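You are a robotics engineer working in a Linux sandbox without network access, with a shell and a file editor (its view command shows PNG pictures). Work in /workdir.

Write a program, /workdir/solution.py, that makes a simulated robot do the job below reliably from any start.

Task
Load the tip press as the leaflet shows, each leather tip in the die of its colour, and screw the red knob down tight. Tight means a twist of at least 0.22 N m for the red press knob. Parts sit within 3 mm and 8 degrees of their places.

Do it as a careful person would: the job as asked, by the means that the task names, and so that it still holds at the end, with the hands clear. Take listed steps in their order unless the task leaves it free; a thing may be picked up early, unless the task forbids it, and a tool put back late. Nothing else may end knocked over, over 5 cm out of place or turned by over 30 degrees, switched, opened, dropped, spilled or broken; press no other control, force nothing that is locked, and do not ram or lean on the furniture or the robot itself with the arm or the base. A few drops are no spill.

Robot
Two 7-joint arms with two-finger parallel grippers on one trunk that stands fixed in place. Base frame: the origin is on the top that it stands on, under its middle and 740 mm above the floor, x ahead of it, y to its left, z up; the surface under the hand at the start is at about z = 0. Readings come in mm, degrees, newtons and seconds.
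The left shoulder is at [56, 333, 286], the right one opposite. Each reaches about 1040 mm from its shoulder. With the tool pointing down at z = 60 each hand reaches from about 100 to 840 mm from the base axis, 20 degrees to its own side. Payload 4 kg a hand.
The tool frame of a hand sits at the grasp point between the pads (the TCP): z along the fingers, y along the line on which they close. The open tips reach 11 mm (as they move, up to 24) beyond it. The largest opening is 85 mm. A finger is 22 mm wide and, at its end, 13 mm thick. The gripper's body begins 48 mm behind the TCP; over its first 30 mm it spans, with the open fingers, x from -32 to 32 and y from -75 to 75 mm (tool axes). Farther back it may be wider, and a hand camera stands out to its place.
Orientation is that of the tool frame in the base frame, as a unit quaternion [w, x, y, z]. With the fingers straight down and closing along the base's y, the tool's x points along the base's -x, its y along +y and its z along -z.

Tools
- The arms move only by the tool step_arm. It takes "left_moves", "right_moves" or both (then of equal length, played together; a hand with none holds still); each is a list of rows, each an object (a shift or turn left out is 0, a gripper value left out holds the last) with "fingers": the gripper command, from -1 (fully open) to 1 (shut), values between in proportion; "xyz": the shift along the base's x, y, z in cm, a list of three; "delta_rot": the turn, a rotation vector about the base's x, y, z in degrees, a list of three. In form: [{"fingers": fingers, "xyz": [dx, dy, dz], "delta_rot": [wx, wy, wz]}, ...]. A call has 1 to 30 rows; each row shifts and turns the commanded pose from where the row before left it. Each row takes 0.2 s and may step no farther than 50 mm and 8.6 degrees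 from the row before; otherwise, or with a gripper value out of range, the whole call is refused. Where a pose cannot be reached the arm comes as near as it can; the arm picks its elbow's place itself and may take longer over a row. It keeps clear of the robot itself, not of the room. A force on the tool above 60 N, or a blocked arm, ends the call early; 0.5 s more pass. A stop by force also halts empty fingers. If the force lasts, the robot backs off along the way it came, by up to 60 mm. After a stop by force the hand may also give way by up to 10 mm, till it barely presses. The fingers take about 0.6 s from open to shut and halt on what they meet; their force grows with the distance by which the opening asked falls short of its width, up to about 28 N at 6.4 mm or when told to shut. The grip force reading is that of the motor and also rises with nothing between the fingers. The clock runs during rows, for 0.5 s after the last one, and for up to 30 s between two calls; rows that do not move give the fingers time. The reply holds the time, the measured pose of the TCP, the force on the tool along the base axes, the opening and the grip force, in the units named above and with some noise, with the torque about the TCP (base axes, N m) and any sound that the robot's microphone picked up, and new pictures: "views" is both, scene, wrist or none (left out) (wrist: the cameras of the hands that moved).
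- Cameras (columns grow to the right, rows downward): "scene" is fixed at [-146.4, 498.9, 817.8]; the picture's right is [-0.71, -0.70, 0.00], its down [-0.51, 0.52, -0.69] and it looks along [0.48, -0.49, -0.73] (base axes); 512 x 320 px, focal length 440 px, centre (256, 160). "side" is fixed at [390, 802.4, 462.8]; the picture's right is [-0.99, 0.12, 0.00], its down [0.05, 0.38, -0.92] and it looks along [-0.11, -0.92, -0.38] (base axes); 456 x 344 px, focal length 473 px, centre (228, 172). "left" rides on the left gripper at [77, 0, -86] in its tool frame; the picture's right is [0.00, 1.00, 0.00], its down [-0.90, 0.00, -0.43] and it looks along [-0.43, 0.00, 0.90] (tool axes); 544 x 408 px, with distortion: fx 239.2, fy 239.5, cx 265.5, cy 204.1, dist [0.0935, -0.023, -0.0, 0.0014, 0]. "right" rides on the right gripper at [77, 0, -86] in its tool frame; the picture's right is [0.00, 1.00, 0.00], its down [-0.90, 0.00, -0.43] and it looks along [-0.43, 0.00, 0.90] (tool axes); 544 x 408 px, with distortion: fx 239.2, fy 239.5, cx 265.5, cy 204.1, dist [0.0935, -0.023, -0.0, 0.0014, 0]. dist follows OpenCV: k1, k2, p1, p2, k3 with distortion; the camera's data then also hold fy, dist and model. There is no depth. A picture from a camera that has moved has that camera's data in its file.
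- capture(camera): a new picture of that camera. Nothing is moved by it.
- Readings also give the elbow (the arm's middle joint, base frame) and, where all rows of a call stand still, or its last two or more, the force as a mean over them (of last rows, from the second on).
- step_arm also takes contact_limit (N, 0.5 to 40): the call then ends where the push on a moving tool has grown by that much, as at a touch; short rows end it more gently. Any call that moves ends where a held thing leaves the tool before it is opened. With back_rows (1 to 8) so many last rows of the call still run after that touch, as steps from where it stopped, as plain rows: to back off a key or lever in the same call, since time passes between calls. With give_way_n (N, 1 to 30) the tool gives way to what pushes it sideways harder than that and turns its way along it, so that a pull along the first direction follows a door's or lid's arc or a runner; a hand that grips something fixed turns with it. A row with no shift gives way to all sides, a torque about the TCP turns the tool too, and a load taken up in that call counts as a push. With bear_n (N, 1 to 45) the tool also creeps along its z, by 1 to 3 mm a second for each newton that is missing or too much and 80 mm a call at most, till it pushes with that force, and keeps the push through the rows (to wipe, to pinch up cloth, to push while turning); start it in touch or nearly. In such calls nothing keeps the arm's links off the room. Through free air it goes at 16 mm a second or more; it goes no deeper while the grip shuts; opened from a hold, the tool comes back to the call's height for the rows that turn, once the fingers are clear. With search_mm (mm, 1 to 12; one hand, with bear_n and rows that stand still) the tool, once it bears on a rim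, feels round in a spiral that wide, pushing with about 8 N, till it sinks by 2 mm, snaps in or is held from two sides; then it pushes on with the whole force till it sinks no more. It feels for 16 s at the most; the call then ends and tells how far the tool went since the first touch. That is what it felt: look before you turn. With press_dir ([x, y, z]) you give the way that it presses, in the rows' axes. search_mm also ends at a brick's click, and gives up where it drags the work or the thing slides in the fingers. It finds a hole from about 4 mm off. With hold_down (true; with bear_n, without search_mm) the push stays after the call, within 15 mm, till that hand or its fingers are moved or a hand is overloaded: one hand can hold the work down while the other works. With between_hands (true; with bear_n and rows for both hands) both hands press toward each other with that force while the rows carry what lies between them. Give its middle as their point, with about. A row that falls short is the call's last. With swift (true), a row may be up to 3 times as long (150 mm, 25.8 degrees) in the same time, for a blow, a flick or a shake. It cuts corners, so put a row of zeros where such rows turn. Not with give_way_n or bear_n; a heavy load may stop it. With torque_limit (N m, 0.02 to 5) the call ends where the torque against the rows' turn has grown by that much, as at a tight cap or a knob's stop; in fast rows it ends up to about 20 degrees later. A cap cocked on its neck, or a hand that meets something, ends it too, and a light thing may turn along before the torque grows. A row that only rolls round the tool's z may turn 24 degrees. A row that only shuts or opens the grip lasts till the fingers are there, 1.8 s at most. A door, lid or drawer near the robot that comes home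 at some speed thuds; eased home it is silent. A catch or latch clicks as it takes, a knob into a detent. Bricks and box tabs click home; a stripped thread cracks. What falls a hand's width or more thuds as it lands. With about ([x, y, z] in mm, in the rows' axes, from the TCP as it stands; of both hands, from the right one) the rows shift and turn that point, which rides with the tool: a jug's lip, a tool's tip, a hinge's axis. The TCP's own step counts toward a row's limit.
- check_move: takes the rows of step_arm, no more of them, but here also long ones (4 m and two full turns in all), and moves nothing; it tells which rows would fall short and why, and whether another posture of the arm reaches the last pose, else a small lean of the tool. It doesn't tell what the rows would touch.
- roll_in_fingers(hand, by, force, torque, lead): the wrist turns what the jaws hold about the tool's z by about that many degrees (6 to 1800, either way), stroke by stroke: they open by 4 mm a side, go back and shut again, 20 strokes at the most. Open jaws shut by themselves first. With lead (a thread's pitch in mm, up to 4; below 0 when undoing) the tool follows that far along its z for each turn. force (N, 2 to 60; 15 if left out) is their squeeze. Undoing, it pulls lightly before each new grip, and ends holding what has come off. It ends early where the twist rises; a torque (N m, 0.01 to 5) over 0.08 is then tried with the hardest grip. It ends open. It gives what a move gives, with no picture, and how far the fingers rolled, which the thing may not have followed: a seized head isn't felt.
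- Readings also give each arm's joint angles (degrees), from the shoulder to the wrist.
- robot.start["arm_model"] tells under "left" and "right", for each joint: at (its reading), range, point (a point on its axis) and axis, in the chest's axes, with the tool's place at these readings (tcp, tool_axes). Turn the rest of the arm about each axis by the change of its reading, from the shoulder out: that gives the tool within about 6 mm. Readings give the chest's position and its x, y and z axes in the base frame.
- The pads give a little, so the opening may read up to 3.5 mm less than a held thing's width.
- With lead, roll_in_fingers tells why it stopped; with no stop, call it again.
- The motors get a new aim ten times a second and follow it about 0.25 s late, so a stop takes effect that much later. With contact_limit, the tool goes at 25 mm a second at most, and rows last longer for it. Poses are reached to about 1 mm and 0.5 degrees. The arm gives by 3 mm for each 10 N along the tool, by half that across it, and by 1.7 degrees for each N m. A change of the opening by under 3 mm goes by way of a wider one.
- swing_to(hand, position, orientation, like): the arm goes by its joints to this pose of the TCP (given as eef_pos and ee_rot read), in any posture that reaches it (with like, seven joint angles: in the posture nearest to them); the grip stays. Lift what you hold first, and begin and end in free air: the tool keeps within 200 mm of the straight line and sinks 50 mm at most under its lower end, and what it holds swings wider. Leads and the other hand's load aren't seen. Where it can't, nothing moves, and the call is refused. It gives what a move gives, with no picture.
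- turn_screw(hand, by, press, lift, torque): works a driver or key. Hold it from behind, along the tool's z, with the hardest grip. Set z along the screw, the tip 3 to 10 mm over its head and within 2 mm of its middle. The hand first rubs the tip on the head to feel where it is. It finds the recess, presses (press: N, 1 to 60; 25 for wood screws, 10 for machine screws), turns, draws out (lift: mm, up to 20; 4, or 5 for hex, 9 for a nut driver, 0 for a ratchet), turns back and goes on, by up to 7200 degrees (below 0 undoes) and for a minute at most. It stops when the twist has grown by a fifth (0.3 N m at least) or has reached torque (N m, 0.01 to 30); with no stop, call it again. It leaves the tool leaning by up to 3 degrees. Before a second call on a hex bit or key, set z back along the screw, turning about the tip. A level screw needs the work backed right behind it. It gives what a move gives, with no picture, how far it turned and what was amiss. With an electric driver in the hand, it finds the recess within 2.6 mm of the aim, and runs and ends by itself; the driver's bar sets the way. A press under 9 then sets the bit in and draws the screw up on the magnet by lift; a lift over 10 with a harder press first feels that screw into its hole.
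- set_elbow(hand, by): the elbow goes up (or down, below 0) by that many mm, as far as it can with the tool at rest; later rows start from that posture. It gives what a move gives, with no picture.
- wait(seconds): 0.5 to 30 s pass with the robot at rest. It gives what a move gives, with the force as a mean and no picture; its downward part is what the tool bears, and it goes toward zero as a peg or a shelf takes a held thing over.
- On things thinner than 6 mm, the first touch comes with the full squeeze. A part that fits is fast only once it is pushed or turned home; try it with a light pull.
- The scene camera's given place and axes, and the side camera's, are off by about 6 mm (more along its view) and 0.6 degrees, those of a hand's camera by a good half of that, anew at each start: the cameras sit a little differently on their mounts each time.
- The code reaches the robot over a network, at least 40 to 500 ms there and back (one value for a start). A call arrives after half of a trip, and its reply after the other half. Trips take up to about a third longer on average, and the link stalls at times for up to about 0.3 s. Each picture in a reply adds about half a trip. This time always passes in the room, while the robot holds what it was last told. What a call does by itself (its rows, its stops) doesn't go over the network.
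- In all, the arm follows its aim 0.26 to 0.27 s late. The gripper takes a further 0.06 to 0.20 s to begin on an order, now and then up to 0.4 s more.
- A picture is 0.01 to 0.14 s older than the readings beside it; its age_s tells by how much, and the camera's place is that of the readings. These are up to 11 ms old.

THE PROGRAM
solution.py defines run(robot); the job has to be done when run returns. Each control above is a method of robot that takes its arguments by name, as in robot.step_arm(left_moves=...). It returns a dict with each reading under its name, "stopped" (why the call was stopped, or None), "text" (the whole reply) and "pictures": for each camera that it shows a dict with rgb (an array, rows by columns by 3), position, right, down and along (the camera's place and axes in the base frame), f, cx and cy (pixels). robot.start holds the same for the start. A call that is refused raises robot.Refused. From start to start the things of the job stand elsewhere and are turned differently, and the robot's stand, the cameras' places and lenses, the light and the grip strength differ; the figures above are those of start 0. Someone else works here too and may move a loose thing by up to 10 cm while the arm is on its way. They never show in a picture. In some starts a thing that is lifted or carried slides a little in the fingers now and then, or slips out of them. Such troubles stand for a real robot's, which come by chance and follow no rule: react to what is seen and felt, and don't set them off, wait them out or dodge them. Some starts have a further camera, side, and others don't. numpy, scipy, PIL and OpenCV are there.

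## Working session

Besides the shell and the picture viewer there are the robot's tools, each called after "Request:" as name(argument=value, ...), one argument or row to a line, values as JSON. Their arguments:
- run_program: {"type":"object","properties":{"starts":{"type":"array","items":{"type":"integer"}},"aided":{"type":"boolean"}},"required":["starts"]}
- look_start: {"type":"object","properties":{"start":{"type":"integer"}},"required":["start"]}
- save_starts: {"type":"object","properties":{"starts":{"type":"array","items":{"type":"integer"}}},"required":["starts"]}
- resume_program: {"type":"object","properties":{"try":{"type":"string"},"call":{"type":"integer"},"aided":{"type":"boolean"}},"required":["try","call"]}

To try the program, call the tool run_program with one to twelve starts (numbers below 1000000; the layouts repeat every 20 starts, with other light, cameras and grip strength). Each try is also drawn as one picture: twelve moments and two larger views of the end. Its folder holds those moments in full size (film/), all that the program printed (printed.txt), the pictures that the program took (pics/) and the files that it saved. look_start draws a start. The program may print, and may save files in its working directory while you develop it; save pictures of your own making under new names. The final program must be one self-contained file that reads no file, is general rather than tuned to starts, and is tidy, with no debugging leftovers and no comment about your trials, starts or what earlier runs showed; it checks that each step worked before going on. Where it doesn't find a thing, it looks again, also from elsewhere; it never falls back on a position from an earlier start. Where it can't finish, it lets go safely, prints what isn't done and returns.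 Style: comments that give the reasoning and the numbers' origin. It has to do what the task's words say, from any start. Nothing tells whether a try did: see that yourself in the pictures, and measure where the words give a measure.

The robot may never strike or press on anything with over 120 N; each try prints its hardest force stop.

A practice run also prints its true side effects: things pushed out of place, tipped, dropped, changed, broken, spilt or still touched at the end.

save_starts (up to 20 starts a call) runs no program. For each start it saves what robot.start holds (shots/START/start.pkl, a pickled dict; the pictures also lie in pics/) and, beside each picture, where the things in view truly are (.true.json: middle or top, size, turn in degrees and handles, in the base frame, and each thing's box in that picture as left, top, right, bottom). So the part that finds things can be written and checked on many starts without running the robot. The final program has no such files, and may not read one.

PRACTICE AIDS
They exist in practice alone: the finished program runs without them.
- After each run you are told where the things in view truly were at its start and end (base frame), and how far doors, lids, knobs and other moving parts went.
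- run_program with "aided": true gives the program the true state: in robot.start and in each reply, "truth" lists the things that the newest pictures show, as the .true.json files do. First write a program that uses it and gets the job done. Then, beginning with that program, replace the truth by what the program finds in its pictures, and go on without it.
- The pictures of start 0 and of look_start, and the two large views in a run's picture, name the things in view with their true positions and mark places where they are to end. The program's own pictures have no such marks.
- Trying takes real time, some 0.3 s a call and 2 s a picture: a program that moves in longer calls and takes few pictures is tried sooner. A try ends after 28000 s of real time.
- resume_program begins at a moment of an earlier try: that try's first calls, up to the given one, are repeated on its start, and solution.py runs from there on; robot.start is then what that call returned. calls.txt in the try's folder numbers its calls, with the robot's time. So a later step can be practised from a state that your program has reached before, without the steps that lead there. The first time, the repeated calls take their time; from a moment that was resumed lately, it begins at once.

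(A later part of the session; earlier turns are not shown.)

View /workdir/pics/m_scene0.png

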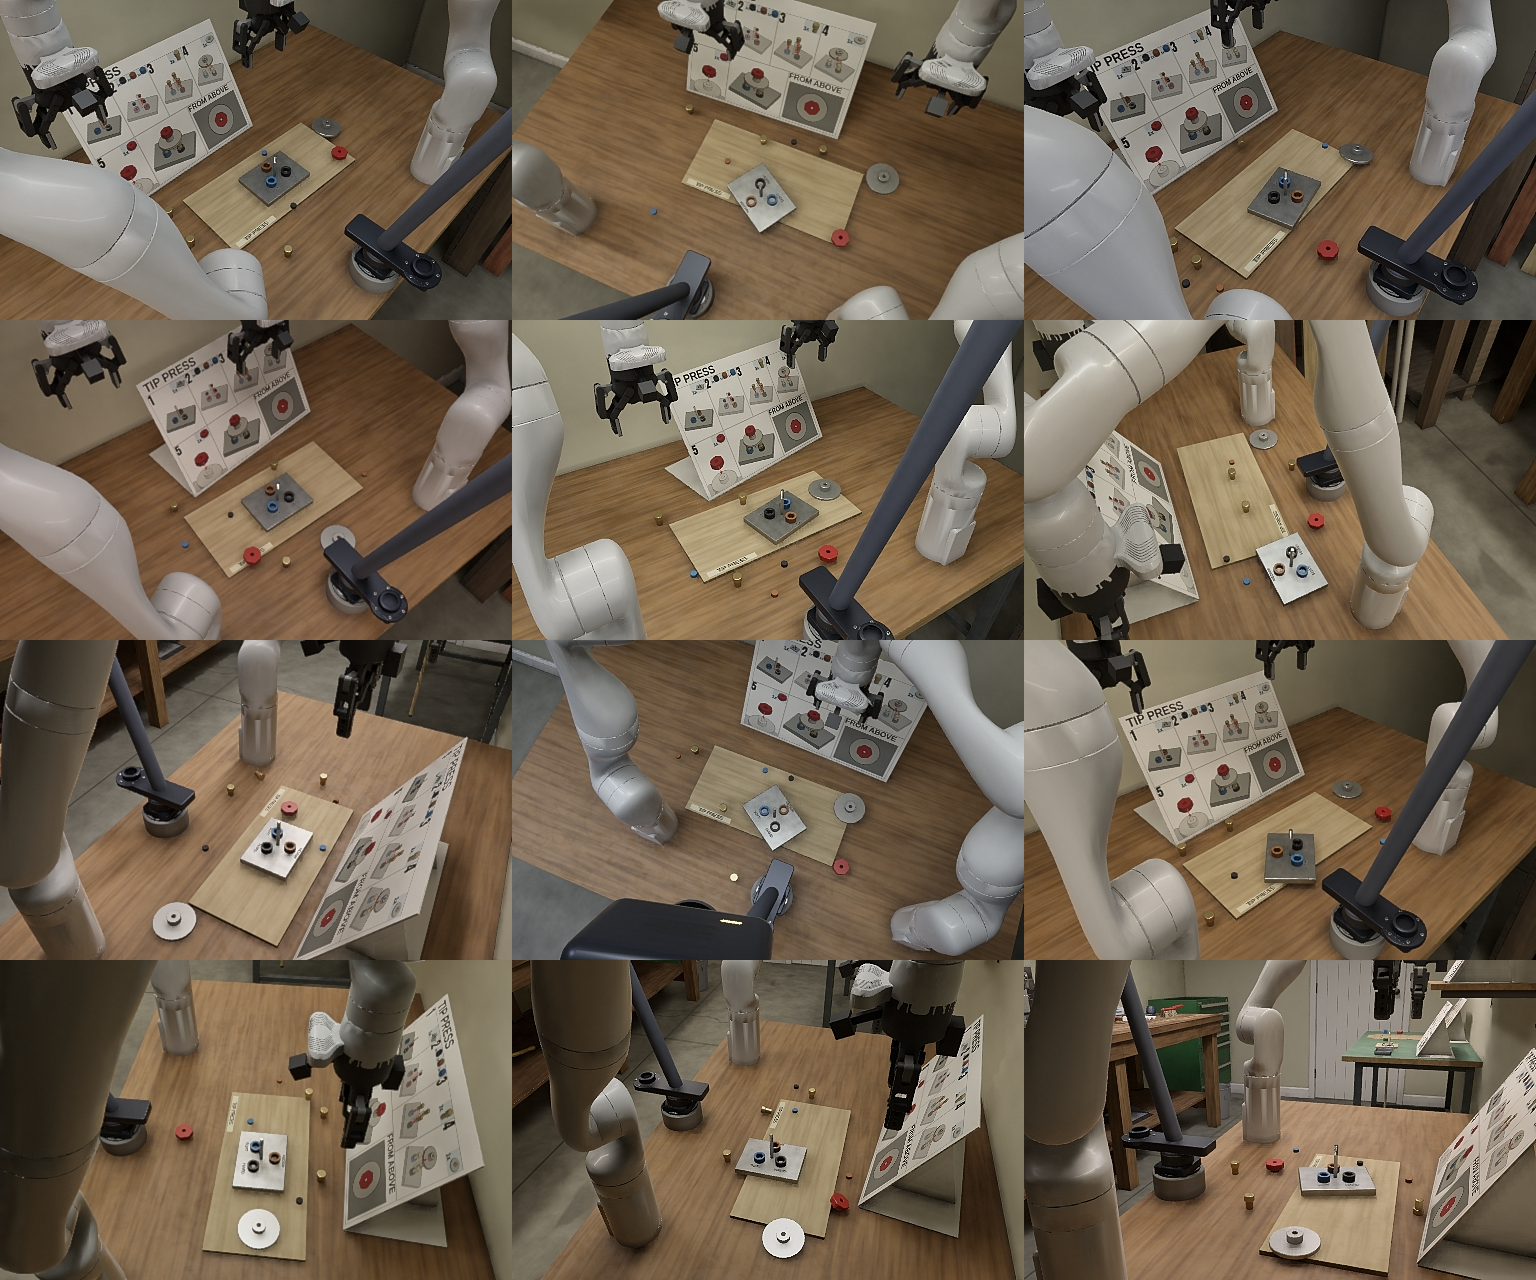

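View /workdir/pics/m_right0.png

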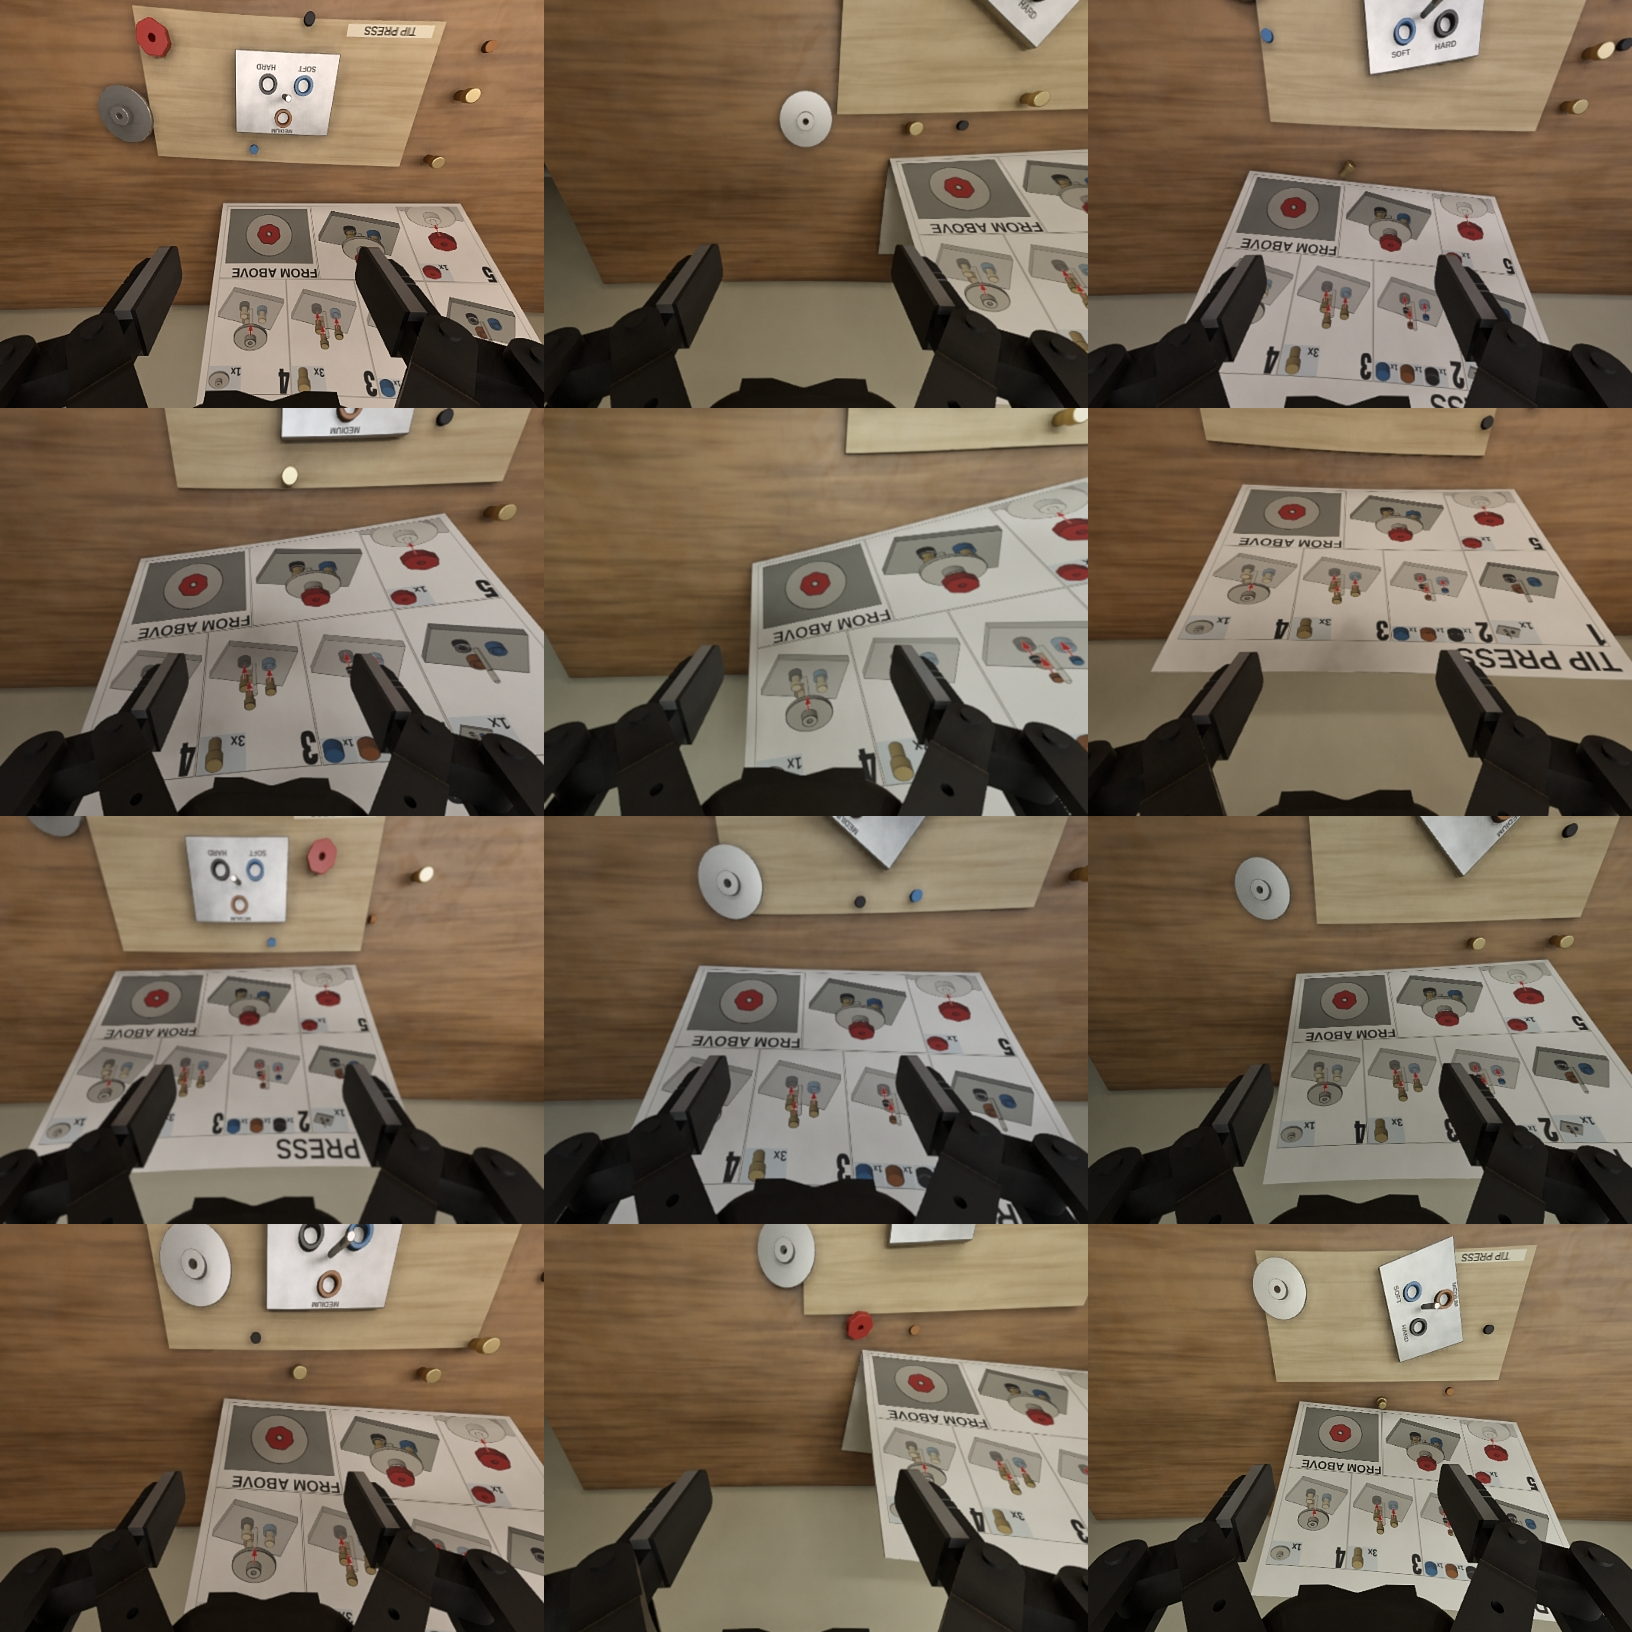

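View /workdir/pics/m_scene1.png

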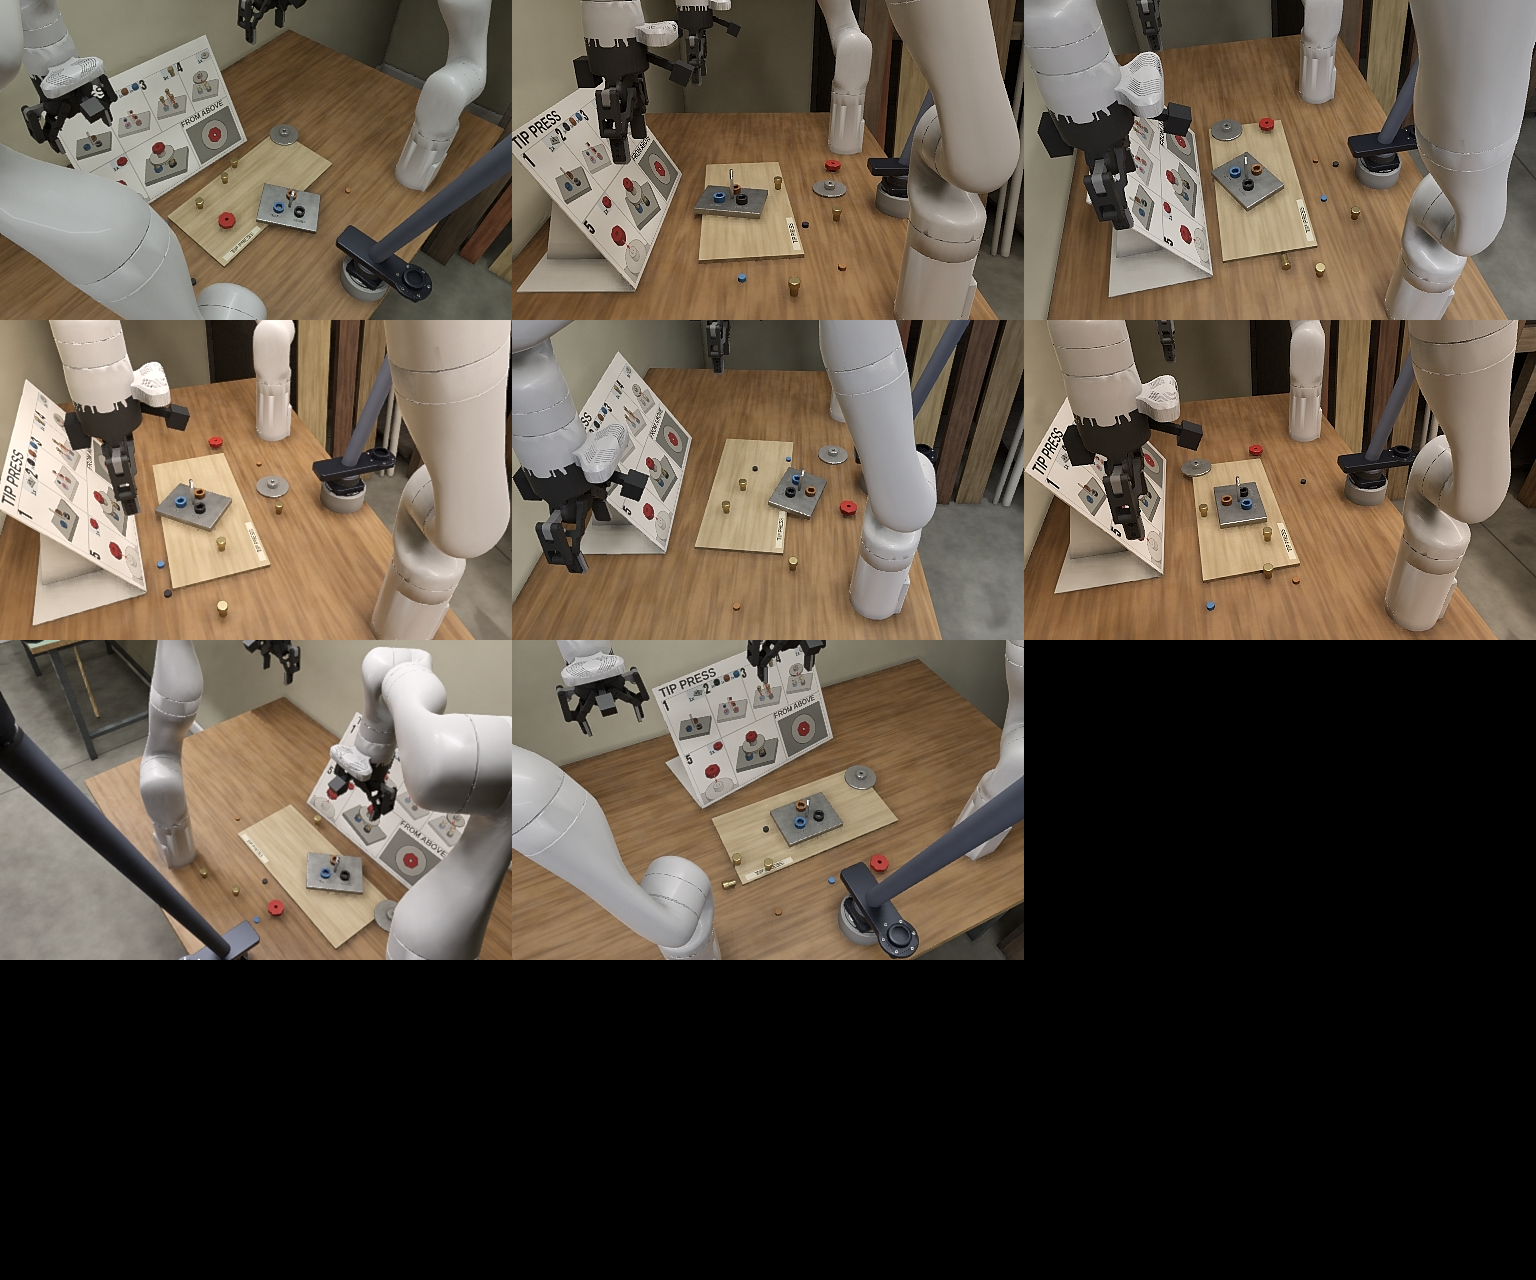

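```bash
cd /workdir; cat > explore_lib.py <<'E'
import numpy as np, cv2, pickle
from scipy.spatial.transform import Rotation as Rot
def Rq(q): return Rot.from_quat([q[1],q[2],q[3],q[0]]).as_matrix()
DOWN=np.diag([-1.,1,-1])
def rv(v): return Rot.from_rotvec(np.radians(v)).as_matrix()
class A:
    def __init__(s,robot):
        s.r=robot; s.last=robot.start
        s.p={h:np.array(robot.start[h+'_eef_pos']) for h in('left','right')}
        s.R={h:Rq(robot.start[h+'_ee_rot']) for h in('left','right')}
    def go(s,h,p,R=None,step=40,f=None,views='none',**k):
        R=s.R[h] if R is None else R
        p=np.array(p,float)
        d=p-s.p[h]; w=np.degrees(Rot.from_matrix(R@s.R[h].T).as_rotvec())
        n=max(1,int(np.ceil(max(np.linalg.norm(d)/step,np.linalg.norm(w)/8))))
        row={'xyz':list(d/n/10),'delta_rot':list(w/n)}
        if f is not None: row['fingers']=f
        while n>0:
            m=min(n,30); n-=m
            s.last=s.r.step_arm(**{h+'_moves':[row]*m},views=views if n==0 else 'none',**k)
        s.p[h]=p; s.R[h]=R
        print(h,np.round(p,1),'->',s.last[h+'_eef_pos'],s.last['stopped'],s.last[h+'_joint angles'],s.last[h+'_ft_force'],s.last[h+'_gripper_width'])
        return s.last
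    def look(s,h,target,dist,R):
        cam=np.array([77,0,-86.]); al=np.array([-0.43,0,0.903])
        return s.go(h,np.array(target)-R@al*dist-R@cam,R,views='wrist')
E
cat explore_lib.py > solution.py; cat >> solution.py <<'E'
def run(robot):
    a=A(robot)
    a.go('left',[400,400,330])
    R=rv([0,-30,0])@DOWN
    a.look('right',[565,73,133],300,R)
    a.look('right',[590,173,190],200,R)
    a.look('right',[590,73,190],200,R)
    a.look('right',[590,-27,190],200,R)
    a.look('right',[530,173,70],200,R)
    a.look('right',[530,53,70],200,R)
    a.go('right',[380,-32,200],DOWN)
    a.look('right',[308,-32,30],230,DOWN)
    a.look('right',[308,-32,30],200,rv([0,25,0])@DOWN)
    r=a.go('right',[308,-32,125],DOWN,views='wrist')
    print(r['text'])
    a.go('right',[338,-271,125],DOWN,views='wrist')
    a.go('right',[338,-271,60],DOWN,views='wrist')
    a.go('right',[245,-203,60],DOWN,views='wrist')
    a.go('right',[245,-203,200],DOWN)
    a.go('left',[313,223,60],DOWN,views='wrist')
    a.go('left',[313,223,28],DOWN,views='wrist')
    a.go('left',[313,223,80],DOWN)
    a.go('left',[256,237,70],DOWN)
    a.go('left',[256,237,25],DOWN,views='wrist')
    for f in (-0.8,-0.6,-0.4,-0.2,0,0.2,0.4,0.6,0.8,1):
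        a.go('left',[256,237,80],DOWN,f=f,views='wrist' if f in(0,0.6,1) else 'none')
E
```

```text
(no output)
```

Request:
run_program(
  starts=[0],
  aided=true,
)

```text
start 0: the program ran to its end; ended at 49 s after 30 calls; force stops 0; side effects: none; picture: runs/002_start0/film.png
truly, at the start (base frame, mm): tip press base middle [308.0, -32.0, 52.0], turned -93.0 degrees; blue leather tip middle [385.0, -78.0, 13.0], turned 60.0 degrees; brass plunger middle [406.0, 209.0, 14.0], turned 76.0 degrees; brown leather tip middle [256.0, 237.0, 4.0], turned 10.0 degrees; brass plunger middle [313.0, 223.0, 14.0], turned 146.0 degrees; black leather tip middle [222.0, -3.0, 13.0], turned 27.0 degrees; brass plunger middle [149.0, 96.0, 14.0], turned 22.0 degrees; pressure plate middle [338.0, -271.0, 15.0], turned 108.0 degrees; red press knob middle [245.0, -203.0, 20.0], turned -36.0 degrees; tip press board middle [313.0, -33.0, 5.0], turned -93.0 degrees; tip press leaflet middle [582.0, 73.0, 133.0], turned -90.0 degrees
truly, at the end (base frame, mm): tip press base middle [308.0, -32.0, 52.0], turned -93.0 degrees; blue leather tip middle [385.0, -78.0, 13.0], turned 60.0 degrees; brass plunger middle [406.0, 209.0, 14.0], turned 76.0 degrees; brown leather tip middle [256.0, 237.0, 4.0], turned 10.0 degrees; brass plunger middle [313.0, 223.0, 14.0], turned 146.0 degrees; black leather tip middle [222.0, -3.0, 13.0], turned 27.0 degrees; brass plunger middle [149.0, 96.0, 14.0], turned 22.0 degrees; pressure plate middle [338.0, -271.0, 15.0], turned 108.0 degrees; red press knob middle [245.0, -203.0, 20.0], turned -36.0 degrees; tip press board middle [313.0, -33.0, 5.0], turned -93.0 degrees; tip press leaflet middle [582.0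, 73.0, 133.0], turned -90.0 degrees
17.6]
right_elbow: [213.4, -229.0, 665.0]
right joints allow a turn about the tool's z of: [360.0, -110.0]
chest position: [0.0, -0.2, 285.7]
chest axes: [[1.0, 0.0, 0.0], [0.0, 1.0, 0.0], [0.0, 0.0, 1.0]]
right [ 338. -271.  125.] -> [336.2, -271.1, 124.7] None [-3.8, 15.5, -18.4, 130.8, 8.2, 34.6, 159.3] [-0.5, 0.0, 0.6] 85.0
right [ 338. -271.   60.] -> [337.9, -270.2, 60.8] None [2.9, 25.9, -11.4, 135.0, 14.2, 20.1, 153.6] [-0.7, 0.5, 0.1] 85.0
right [ 245. -203.   60.] -> [245.2, -201.3, 60.6] None [18.3, 23.6, -20.7, 144.6, 32.2, 15.6, 111.4] [-0.5, 0.4, 0.4] 85.0
right [ 245. -203.  200.] -> [243.6, -199.8, 198.1] None [-10.6, -2.5, -43.3, 130.9, -2.0, 50.5, 148.7] [-0.7, 0.1, -0.5] 85.0
left [313. 223.  60.] -> [313.4, 221.5, 59.1] None [-14.2, 36.2, -51.2, 135.5, 56.8, 33.5, 97.1] [0.6, 0.4, 0.2] 85.1
left [313. 223.  28.] -> [311.7, 221.9, 27.3] None [-7.8, 39.7, -42.3, 137.4, 67.9, 27.6, 87.3] [0.5, 0.0, -0.1] 85.1
left [313. 223.  80.] -> [311.1, 222.5, 79.2] None [-18.0, 33.4, -55.8, 134.9, 51.0, 35.9, 102.2] [0.0, 0.2, -0.4] 85.1
left [256. 237.  70.] -> [254.4, 237.6, 68.3] None [-24.8, 45.4, -75.9, 145.0, 69.2, 47.6, 73.8] [-0.7, 0.9, -0.3] 85.1
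left [256. 237.  25.] -> [255.8, 236.4, 58.2] None [-24.7, 59.9, -85.9, 144.9, 73.9, 63.4, 64.8] [-0.5, 0.4, 0.1] 85.1
left [256. 237.  80.] -> [255.3, 236.0, 114.5] None [-31.4, 53.8, -98.2, 140.6, 59.4, 67.5, 74.3] [0.0, -0.1, -0.5] 76.5
left [256. 237.  80.] -> [255.4, 236.1, 115.0] None [-31.4, 53.9, -98.3, 140.4, 59.2, 67.7, 74.6] [0.1, -0.6, 0.3] 68.4
left [256. 237.  80.] -> [255.4, 236.1, 115.0] None [-31.4, 53.9, -98.2, 140.4, 59.3, 67.7, 74.6] [-0.1, -0.4, 0.2] 59.2
left [256. 237.  80.] -> [255.4, 236.1, 115.0] None [-31.4, 53.9, -98.2, 140.4, 59.3, 67.7, 74.6] [0.3, 0.5, -0.4] 51.5
left [256. 237.  80.] -> [255.4, 236.1, 115.0] None [-31.4, 53.9, -98.2, 140.4, 59.3, 67.7, 74.6] [1.7, 0.1, 0.3] 42.3
left [256. 237.  80.] -> [255.4, 236.1, 115.0] None [-31.4, 53.9, -98.2, 140.4, 59.3, 67.7, 74.6] [0.1, 0.2, -0.9] 34.6
left [256. 237.  80.] -> [255.4, 236.1, 115.0] None [-31.4, 53.9, -98.2, 140.4, 59.3, 67.7, 74.6] [-0.2, 0.1, 0.3] 25.1
left [256. 237.  80.] -> [255.4, 236.2, 115.0] None [-31.4, 53.9, -98.2, 140.4, 59.3, 67.7, 74.6] [0.2, 0.3, -0.1] 17.5
left [256. 237.  80.] -> [255.4, 236.1, 115.0] None [-31.4, 53.9, -98.2, 140.4, 59.3, 67.7, 74.6] [-0.8, -0.5, 0.8] 8.4
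left [256. 237.  80.] -> [255.4, 236.1, 115.0] None [-31.4, 53.9, -98.2, 140.4, 59.3, 67.7, 74.6] [-0.4, 0.0, -0.2] 0.0
```

```bash
cd /workdir; ls runs/ runs/002_start0 runs/002_start0/pics; cat runs/002_start0/printed.txt | head -40; cat runs/002_start0/calls.txt | cut -c1-200 | head -12; python3 -c "
from PIL import Image
import glob
fs=sorted(glob.glob('runs/002_start0/pics/*_right.png'))
print(fs)
fs=[f for f in fs if '000_' not in f]
im=Image.new('RGB',(544*3,408*2))
for i,f in enumerate(fs[:6]): im.paste(Image.open(f).rotate(180),((i%3)*544,(i//3)*408))
im.save('pics/a.png')
"
```

```text
runs/:
002_start0

runs/002_start0:
calls.txt
film
film.png
pics
printed.txt
solution.py

runs/002_start0/pics:
000_left.json
000_left.png
000_right.json
000_right.png
000_scene.json
000_scene.png
000_side.json
000_side.png
002_right.json
002_right.png
003_right.json
003_right.png
004_right.json
004_right.png
006_right.json
006_right.png
007_right.json
007_right.png
008_right.json
008_right.png
011_right.json
011_right.png
012_right.json
012_right.png
014_right.json
014_right.png
015_right.json
015_right.png
016_right.json
016_right.png
018_right.json
018_right.png
020_left.json
020_left.png
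022_left.json
022_left.png
025_left.json
025_left.png
031_left.json
031_left.png
035_left.json
035_left.png
037_left.json
037_left.png
left [400. 400. 330.] -> [399.0, 398.6, 328.5] None [-71.9, 30.8, -93.7, 95.6, 30.7, 86.9, 155.9] [-0.3, -0.2, -0.7] 85.1
right [427.5  73.  267.1] -> [426.9, 75.2, 266.4] None [58.0, 24.8, -6.2, 90.4, 35.8, 56.3, 98.9] [1.0, 0.5, -0.5] 85.0
right [534.9 173.  267.4] -> [535.0, 173.6, 267.6] None [55.0, 43.4, -5.6, 57.1, 32.1, 66.3, 112.0] [-0.1, -0.8, -0.1] 85.0
right [534.9  73.  267.4] -> [534.5, 75.6, 266.2] None [48.0, 32.1, -6.1, 78.4, 33.3, 55.0, 111.6] [0.6, -0.3, 0.0] 85.0
right [534.9 -27.  267.4] -> [533.9, -24.9, 267.4] None [38.7, 22.5, -6.8, 94.1, 33.2, 45.7, 116.0] [0.2, -0.6, 0.6] 85.0
right [474.9 173.  147.4] -> [473.7, 173.7, 145.8] None [61.3, 45.6, -2.8, 76.5, 38.6, 50.2, 93.8] [-0.2, -0.5, 0.2] 85.0
right [474.9  53.  147.4] -> [473.2, 52.6, 147.1] None [56.9, 34.0, 1.6, 100.3, 43.3, 35.5, 90.8] [0.5, -0.1, 0.4] 85.0
right [380. -32. 200.] -> [378.0, -31.0, 199.5] None [28.7, 25.1, -20.6, 97.2, 10.2, 59.4, 127.6] [-0.3, 0.0, 0.8] 85.0
right [286.1 -32.  151.7] -> [285.8, -33.0, 151.7] None [37.1, 22.1, -20.5, 113.1, 10.8, 46.5, 116.6] [0.4, -0.4, 0.4] 85.0
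right [339.8 -32.  119.5] -> [339.4, -30.7, 119.5] None [20.9, 43.2, -24.9, 90.3, 0.1, 68.3, 137.7] [0.4, -0.2, -0.1] 85.0
right [308. -32. 125.] -> [306.9, -30.9, 124.1] None [36.0, 26.7, -19.3, 112.3, 12.3, 43.2, 117.6] [-0.3, 0.1, -0.4] 85.0
t: 19.6
left_eef_pos: [399.2, 397.8, 328.1]
left_ee_rot: [0.0, 0.0, 1.0, -0.001]
left_ft_force: [0.2, -1.1, 0.5]
left_torque: [0.0, -0.01, 0.0]
left_gripper_width: 85.1
left_grip_force: 0.1
left_joint angles: [-71.5, 30.8, -93.5, 95.5, 30.7, 87.0, 155.7]
left_elbow: [115.8, 533.1, 649.2]
right_eef_pos: [306.9, -30.9, 124.1]
right_ee_rot: [-0.002, 0.0, 1.0, -0.001]
right_ft_force: [-0.3, 0.1, -0.4]
right_torque: [0.0, 0.0, -0.01]
right_gripper_width: 85.0
right_grip_force: 0.1
right_joint angles: [36.0, 26.7, -19.3, 112.3, 12.3, 43.2, 117.6]
right_elbow: [213.4, -229.0, 665.0]
right joints allow a turn about the tool's z of: [360.0, -110.0]
chest position: [0.0, -0.2, 285.7]
chest axes: [[1.0, 0.0, 0.0], [0.0, 1.0, 0.0], [0.0, 0.0, 1.0]]
right [ 338. -271.  125.] -> [336.2, -271.1, 124.7] None [-3.8, 15.5, -18.4, 130.8, 8.2, 34.6, 159.3] [-0.5, 0.0, 0.6] 85.0
right [ 338. -271.   60.] -> [337.9, -270.2, 60.8] None [2.9, 25.9, -11.4, 135.0, 14.2, 20.1, 153.6] [-0.7, 0.5, 0.1] 85.0
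right [ 245. -203.   60.] -> [245.2, -201.3, 60.6] None [18.3, 23.6, -20.7, 144.6, 32.2, 15.6, 111.4] [-0.5, 0.4, 0.4] 85.0
right [ 245. -203.  200.] -> [243.6, -199.8, 198.1] None [-10.6, -2.5, -43.3, 130.9, -2.0, 50.5, 148.7] [-0.7, 0.1, -0.5] 85.0
left [313. 223.  60.] -> [313.4, 221.5, 59.1] None [-14.2, 36.2, -51.2, 135.5, 56.8, 33.5, 97.1] [0.6, 0.4, 0.2] 85.1
left [313. 223.  28.] -> [311.7, 221.9, 27.3] None [-7.8, 39.7, -42.3, 137.4, 67.9, 27.6, 87.3] [0.5, 0.0, -0.1] 85.1
left [313. 223.  80.] -> [311.1, 222.5, 79.2] None [-18.0, 33.4, -55.8, 134.9, 51.0, 35.9, 102.2] [0.0, 0.2, -0.4] 85.1
left [256. 237.  70.] -> [254.4, 237.6, 68.3] None [-24.8, 45.4, -75.9, 145.0, 69.2, 47.6, 73.8] [-0.7, 0.9, -0.3] 85.1
left [256. 237.  25.] -> [255.8, 236.4, 58.2] None [-24.7, 59.9, -85.9, 144.9, 73.9, 63.4, 64.8] [-0.5, 0.4, 0.1] 85.1
1 1.3 s step_arm
2 2.9 s step_arm
3 4.7 s step_arm
4 7.0 s step_arm
5 8.5 s step_arm
6 10.8 s step_arm
7 12.2 s step_arm
8 14.7 s step_arm
9 16.2 s step_arm
10 17.9 s step_arm
11 19.6 s step_arm
12 22.1 s step_arm
['runs/002_start0/pics/000_right.png', 'runs/002_start0/pics/002_right.png', 'runs/002_start0/pics/003_right.png', 'runs/002_start0/pics/004_right.png', 'runs/002_start0/pics/006_right.png', 'runs/002_start0/pics/007_right.png', 'runs/002_start0/pics/008_right.png', 'runs/002_start0/pics/011_right.png', 'runs/002_start0/pics/012_right.png', 'runs/002_start0/pics/014_right.png', 'runs/002_start0/pics/015_right.png', 'runs/002_start0/pics/016_right.png', 'runs/002_start0/pics/018_right.png']
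```

View /workdir/pics/a.png

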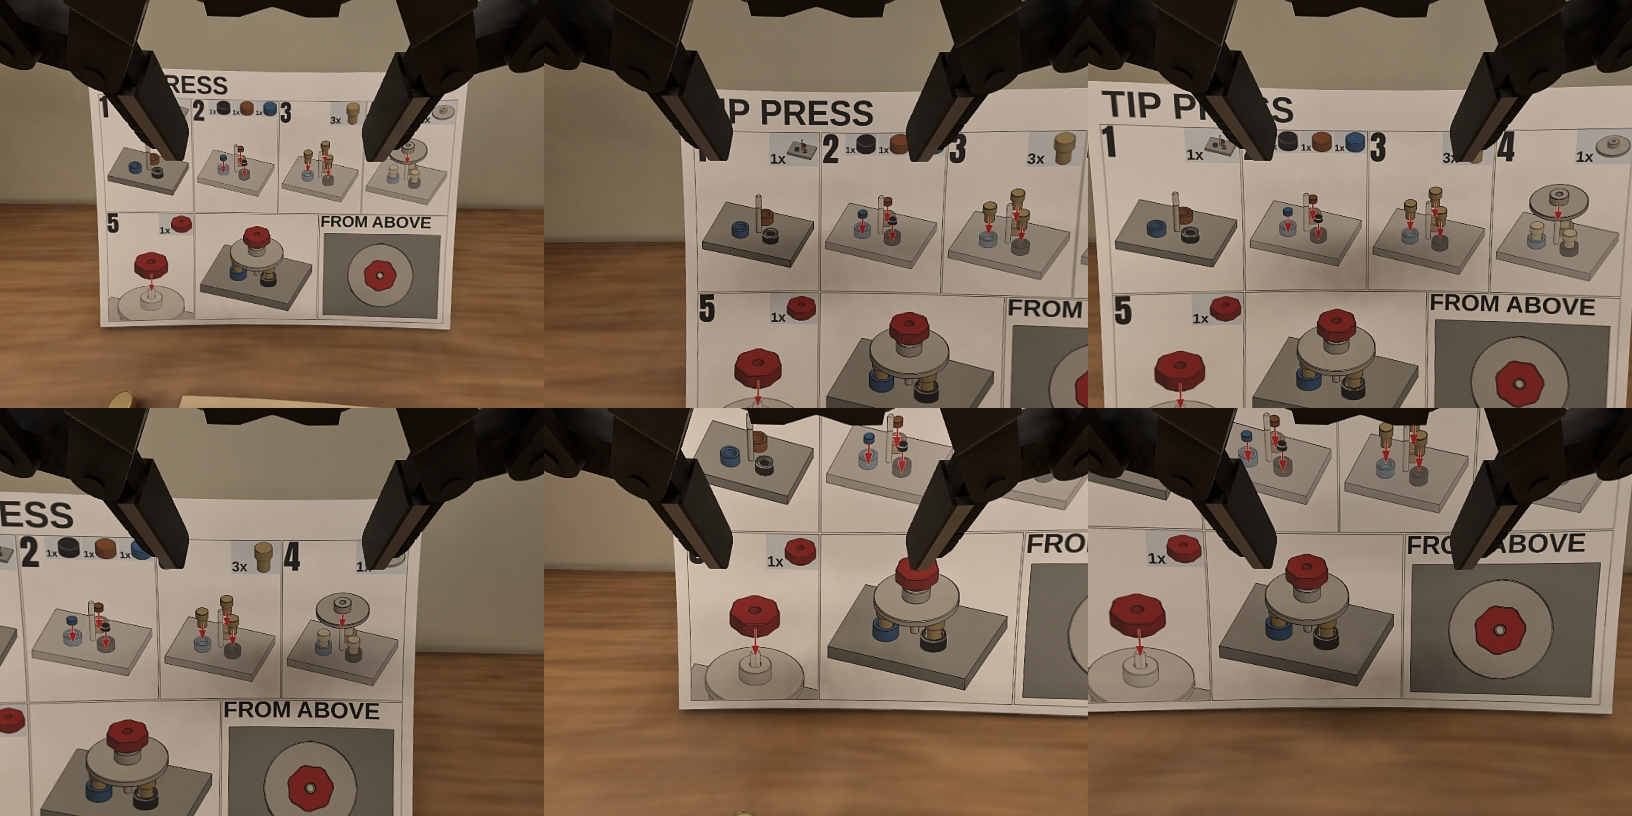

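```bash
cd /workdir; cat > mont.py <<'E'
import sys
from PIL import Image, ImageDraw
# mont.py out cols scale crop(l,t,r,b or -) files...
out,cols,sc,crop=sys.argv[1],int(sys.argv[2]),float(sys.argv[3]),sys.argv[4]
fs=sys.argv[5:]
ims=[]
for f in fs:
    im=Image.open(f).convert('RGB')
    if crop!='-': im=im.crop(tuple(map(int,crop.split(','))))
    im=im.resize((int(im.width*sc),int(im.height*sc)),Image.BICUBIC)
    ImageDraw.Draw(im).text((2,2),'/'.join(f.split('/')[-3:])[-40:],fill=(0,255,0))
    ims.append(im)
w=max(i.width for i in ims);h=max(i.height for i in ims)
M=Image.new('RGB',(w*cols,h*((len(ims)+cols-1)//cols)))
for i,im in enumerate(ims): M.paste(im,((i%cols)*w,(i//cols)*h))
M.save(out)
E
P=runs/002_start0/pics; python3 mont.py pics/a.png 3 2 136,80,408,310 $P/012_right.png $P/014_right.png $P/016_right.png $P/018_right.png $P/022_left.png $P/025_left.png; python3 mont.py pics/b.png 3 1 - $P/031_left.png $P/035_left.png $P/037_left.png
```

```text
(no output)
```

View /workdir/pics/a.png

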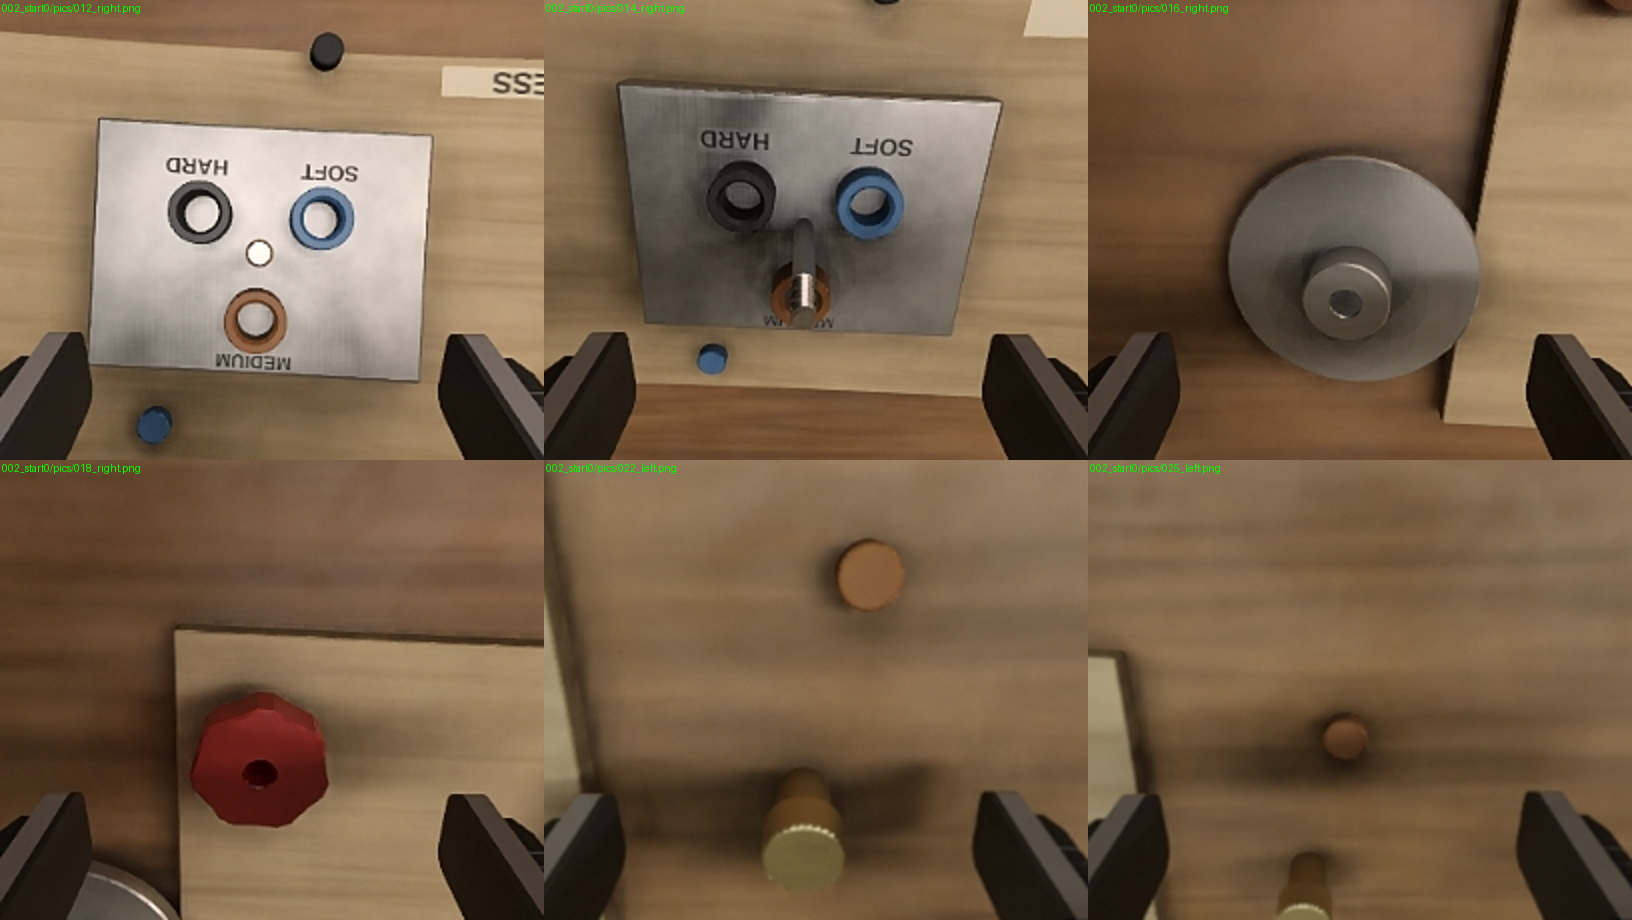

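View /workdir/pics/b.png

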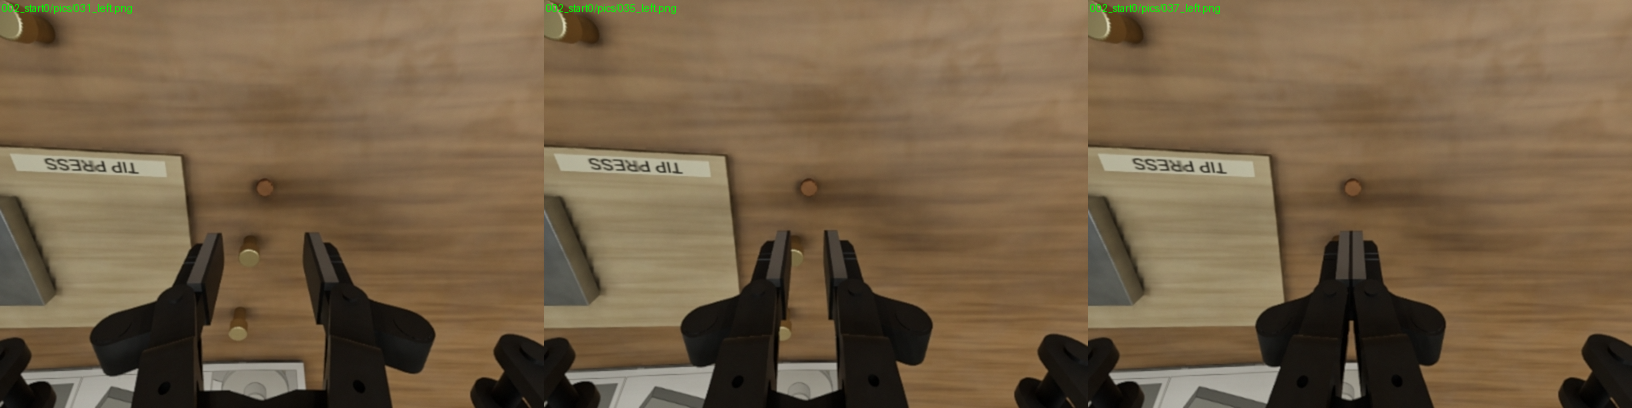

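```bash
cd /workdir; cat > explore_lib.py <<'E'
import numpy as np, cv2, pickle
from scipy.spatial.transform import Rotation as Rot
def Rq(q): return Rot.from_quat([q[1],q[2],q[3],q[0]]).as_matrix()
def qR(R):
    q=Rot.from_matrix(R).as_quat(); return [float(q[3]),float(q[0]),float(q[1]),float(q[2])]
DOWN=np.diag([-1.,1,-1])
def rv(v): return Rot.from_rotvec(np.radians(v)).as_matrix()
def ori(yaw,lean=0): return rv([0,0,yaw])@rv([0,lean,0])@DOWN
class A:
    def __init__(s,robot):
        s.r=robot; s.last=robot.start; s.log=[]
        s.p={h:np.array(robot.start[h+'_eef_pos']) for h in('left','right')}
        s.R={h:Rq(robot.start[h+'_ee_rot']) for h in('left','right')}
    def rows(s,h,p,R,step=40):
        d=p-s.p[h]; w=np.degrees(Rot.from_matrix(R@s.R[h].T).as_rotvec())
        n=max(1,int(np.ceil(max(np.linalg.norm(d)/step,np.linalg.norm(w)/8))))
        return [{'xyz':list(d/n/10),'delta_rot':list(w/n)} for _ in range(n)]
    def go(s,h,p,R=None,step=40,f=None,views='none',hold=0,tag='',**k):
        R=s.R[h] if R is None else R
        p=np.array(p,float)
        rows=s.rows(h,p,R,step)+[{'xyz':[0,0,0]} for _ in range(hold)]
        if f is not None: rows[0]['fingers']=f
        while rows:
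            a,rows=rows[:30],rows[30:]
            s.last=s.r.step_arm(**{h+'_moves':a},views=views if not rows else 'none',**k)
        s.p[h]=p; s.R[h]=R
        q=np.array(s.last[h+'_eef_pos'])
        if s.last['stopped'] or np.linalg.norm(q-p)>6: s.sync(h)
        s.show(h,tag,p)
        if s.last.get('pictures'): s.log.append((tag,s.last))
        return s.last
    def sync(s,h):
        s.p[h]=np.array(s.last[h+'_eef_pos']); s.R[h]=Rq(s.last[h+'_ee_rot'])
    def show(s,h,tag='',p=None):
        l=s.last
        print(tag,h[0],l['t'],None if p is None else np.round(p,1),'->',l[h+'_eef_pos'],l['stopped'] or '',l[h+'_joint angles'],'F',l[h+'_ft_force'],'w',l[h+'_gripper_width'],l[h+'_grip_force'])
    def look(s,h,target,dist,R,tag=''):
        cam=np.array([77,0,-86.]); al=np.array([-0.43,0,0.903])
        return s.go(h,np.array(target)-R@al*dist-R@cam,R,views='wrist',hold=3,tag=tag)
    def cap(s,c,tag=''):
        s.last=s.r.capture(camera=c); s.log.append((tag,s.last)); return s.last
    def save(s): pickle.dump(s.log,open('log.pkl','wb'))
E
cat explore_lib.py > solution.py; cat >> solution.py <<'E'
def run(robot):
    a=A(robot)
    a.go('left',[400,400,330])
    B=[308,-32,35]
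    for yaw,lean in ((0,25),(0,0),(0,-25),(-60,-10),(-90,10),(-30,-30),(0,0),(60,-10),(90,10),(150,0)):
        a.go('right',[308,-32,170],ori(yaw,lean))
        a.look('right',B,225,ori(yaw,lean),'base')
    a.go('right',[308,-32,170],ori(0))
    for nm,P in (('knob',[245,-203,20]),('plate',[338,-271,15]),('plunger',[313,223,14]),('tip',[385,-78,13])):
        for yaw,lean in ((30,-35),(60,0),(90,-30)):
            a.go('right',[P[0],P[1],150],ori(yaw,lean))
            a.look('right',P,160,ori(yaw,lean),nm)
        a.go('right',[P[0],P[1],150],ori(30))
    # precision of small moves
    a.go('right',[350,-150,120],ori(0))
    for i in range(3):
        a.last=robot.wait(seconds=0.5); a.show('right','wait')
    for d in ([.3,0,0],[.3,0,0],[.3,0,0],[-.3,0,0],[-.3,0,0],[0,.5,0],[0,.5,0],[0,-1,0],[0,0,-1],[0,0,-1],[0,0,2],[0,0,-20]):
        a.go('right',a.p['right']+d,hold=2)
    r=robot.check_move(right_moves=[{'xyz':[-20,0,0]},{'xyz':[-10,5,-5]},{'xyz':[-5,10,0]}]); print(r)
    r=robot.check_move(right_moves=[{'delta_rot':[0,0,-170]},{'delta_rot':[0,0,-100]}]); print(r)
    r=robot.check_move(right_moves=[{'xyz':[1,0,0]}]); print(r)
    # the trunk
    a.go('right',[300,-100,200],ori(90))
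    a.look('right',[0,0,60],350,ori(160,-30),'trunk')
    a.look('right',[0,0,60],330,ori(120,-30),'trunk')
    a.look('right',[0,0,200],330,ori(150,-55),'trunk')
    a.go('right',[330,-100,200],ori(90))
    # the other hand
    a.go('left',[330,250,200],ori(0))
    a.look('right',[330,250,280],330,ori(90,-60),'hand')
    a.go('left',[330,250,200],ori(0),f=0.65,hold=5);a.cap('right','hand')
    a.go('left',[330,250,200],ori(-90),hold=3);a.cap('right','hand')
    a.go('left',[330,250,200],ori(-90),f=0.1,hold=5);a.cap('right','hand')
    a.go('left',[330,250,200],ori(-90),f=-1,hold=5);a.cap('right','hand')
    a.save()
E
```

```text
(no output)
```

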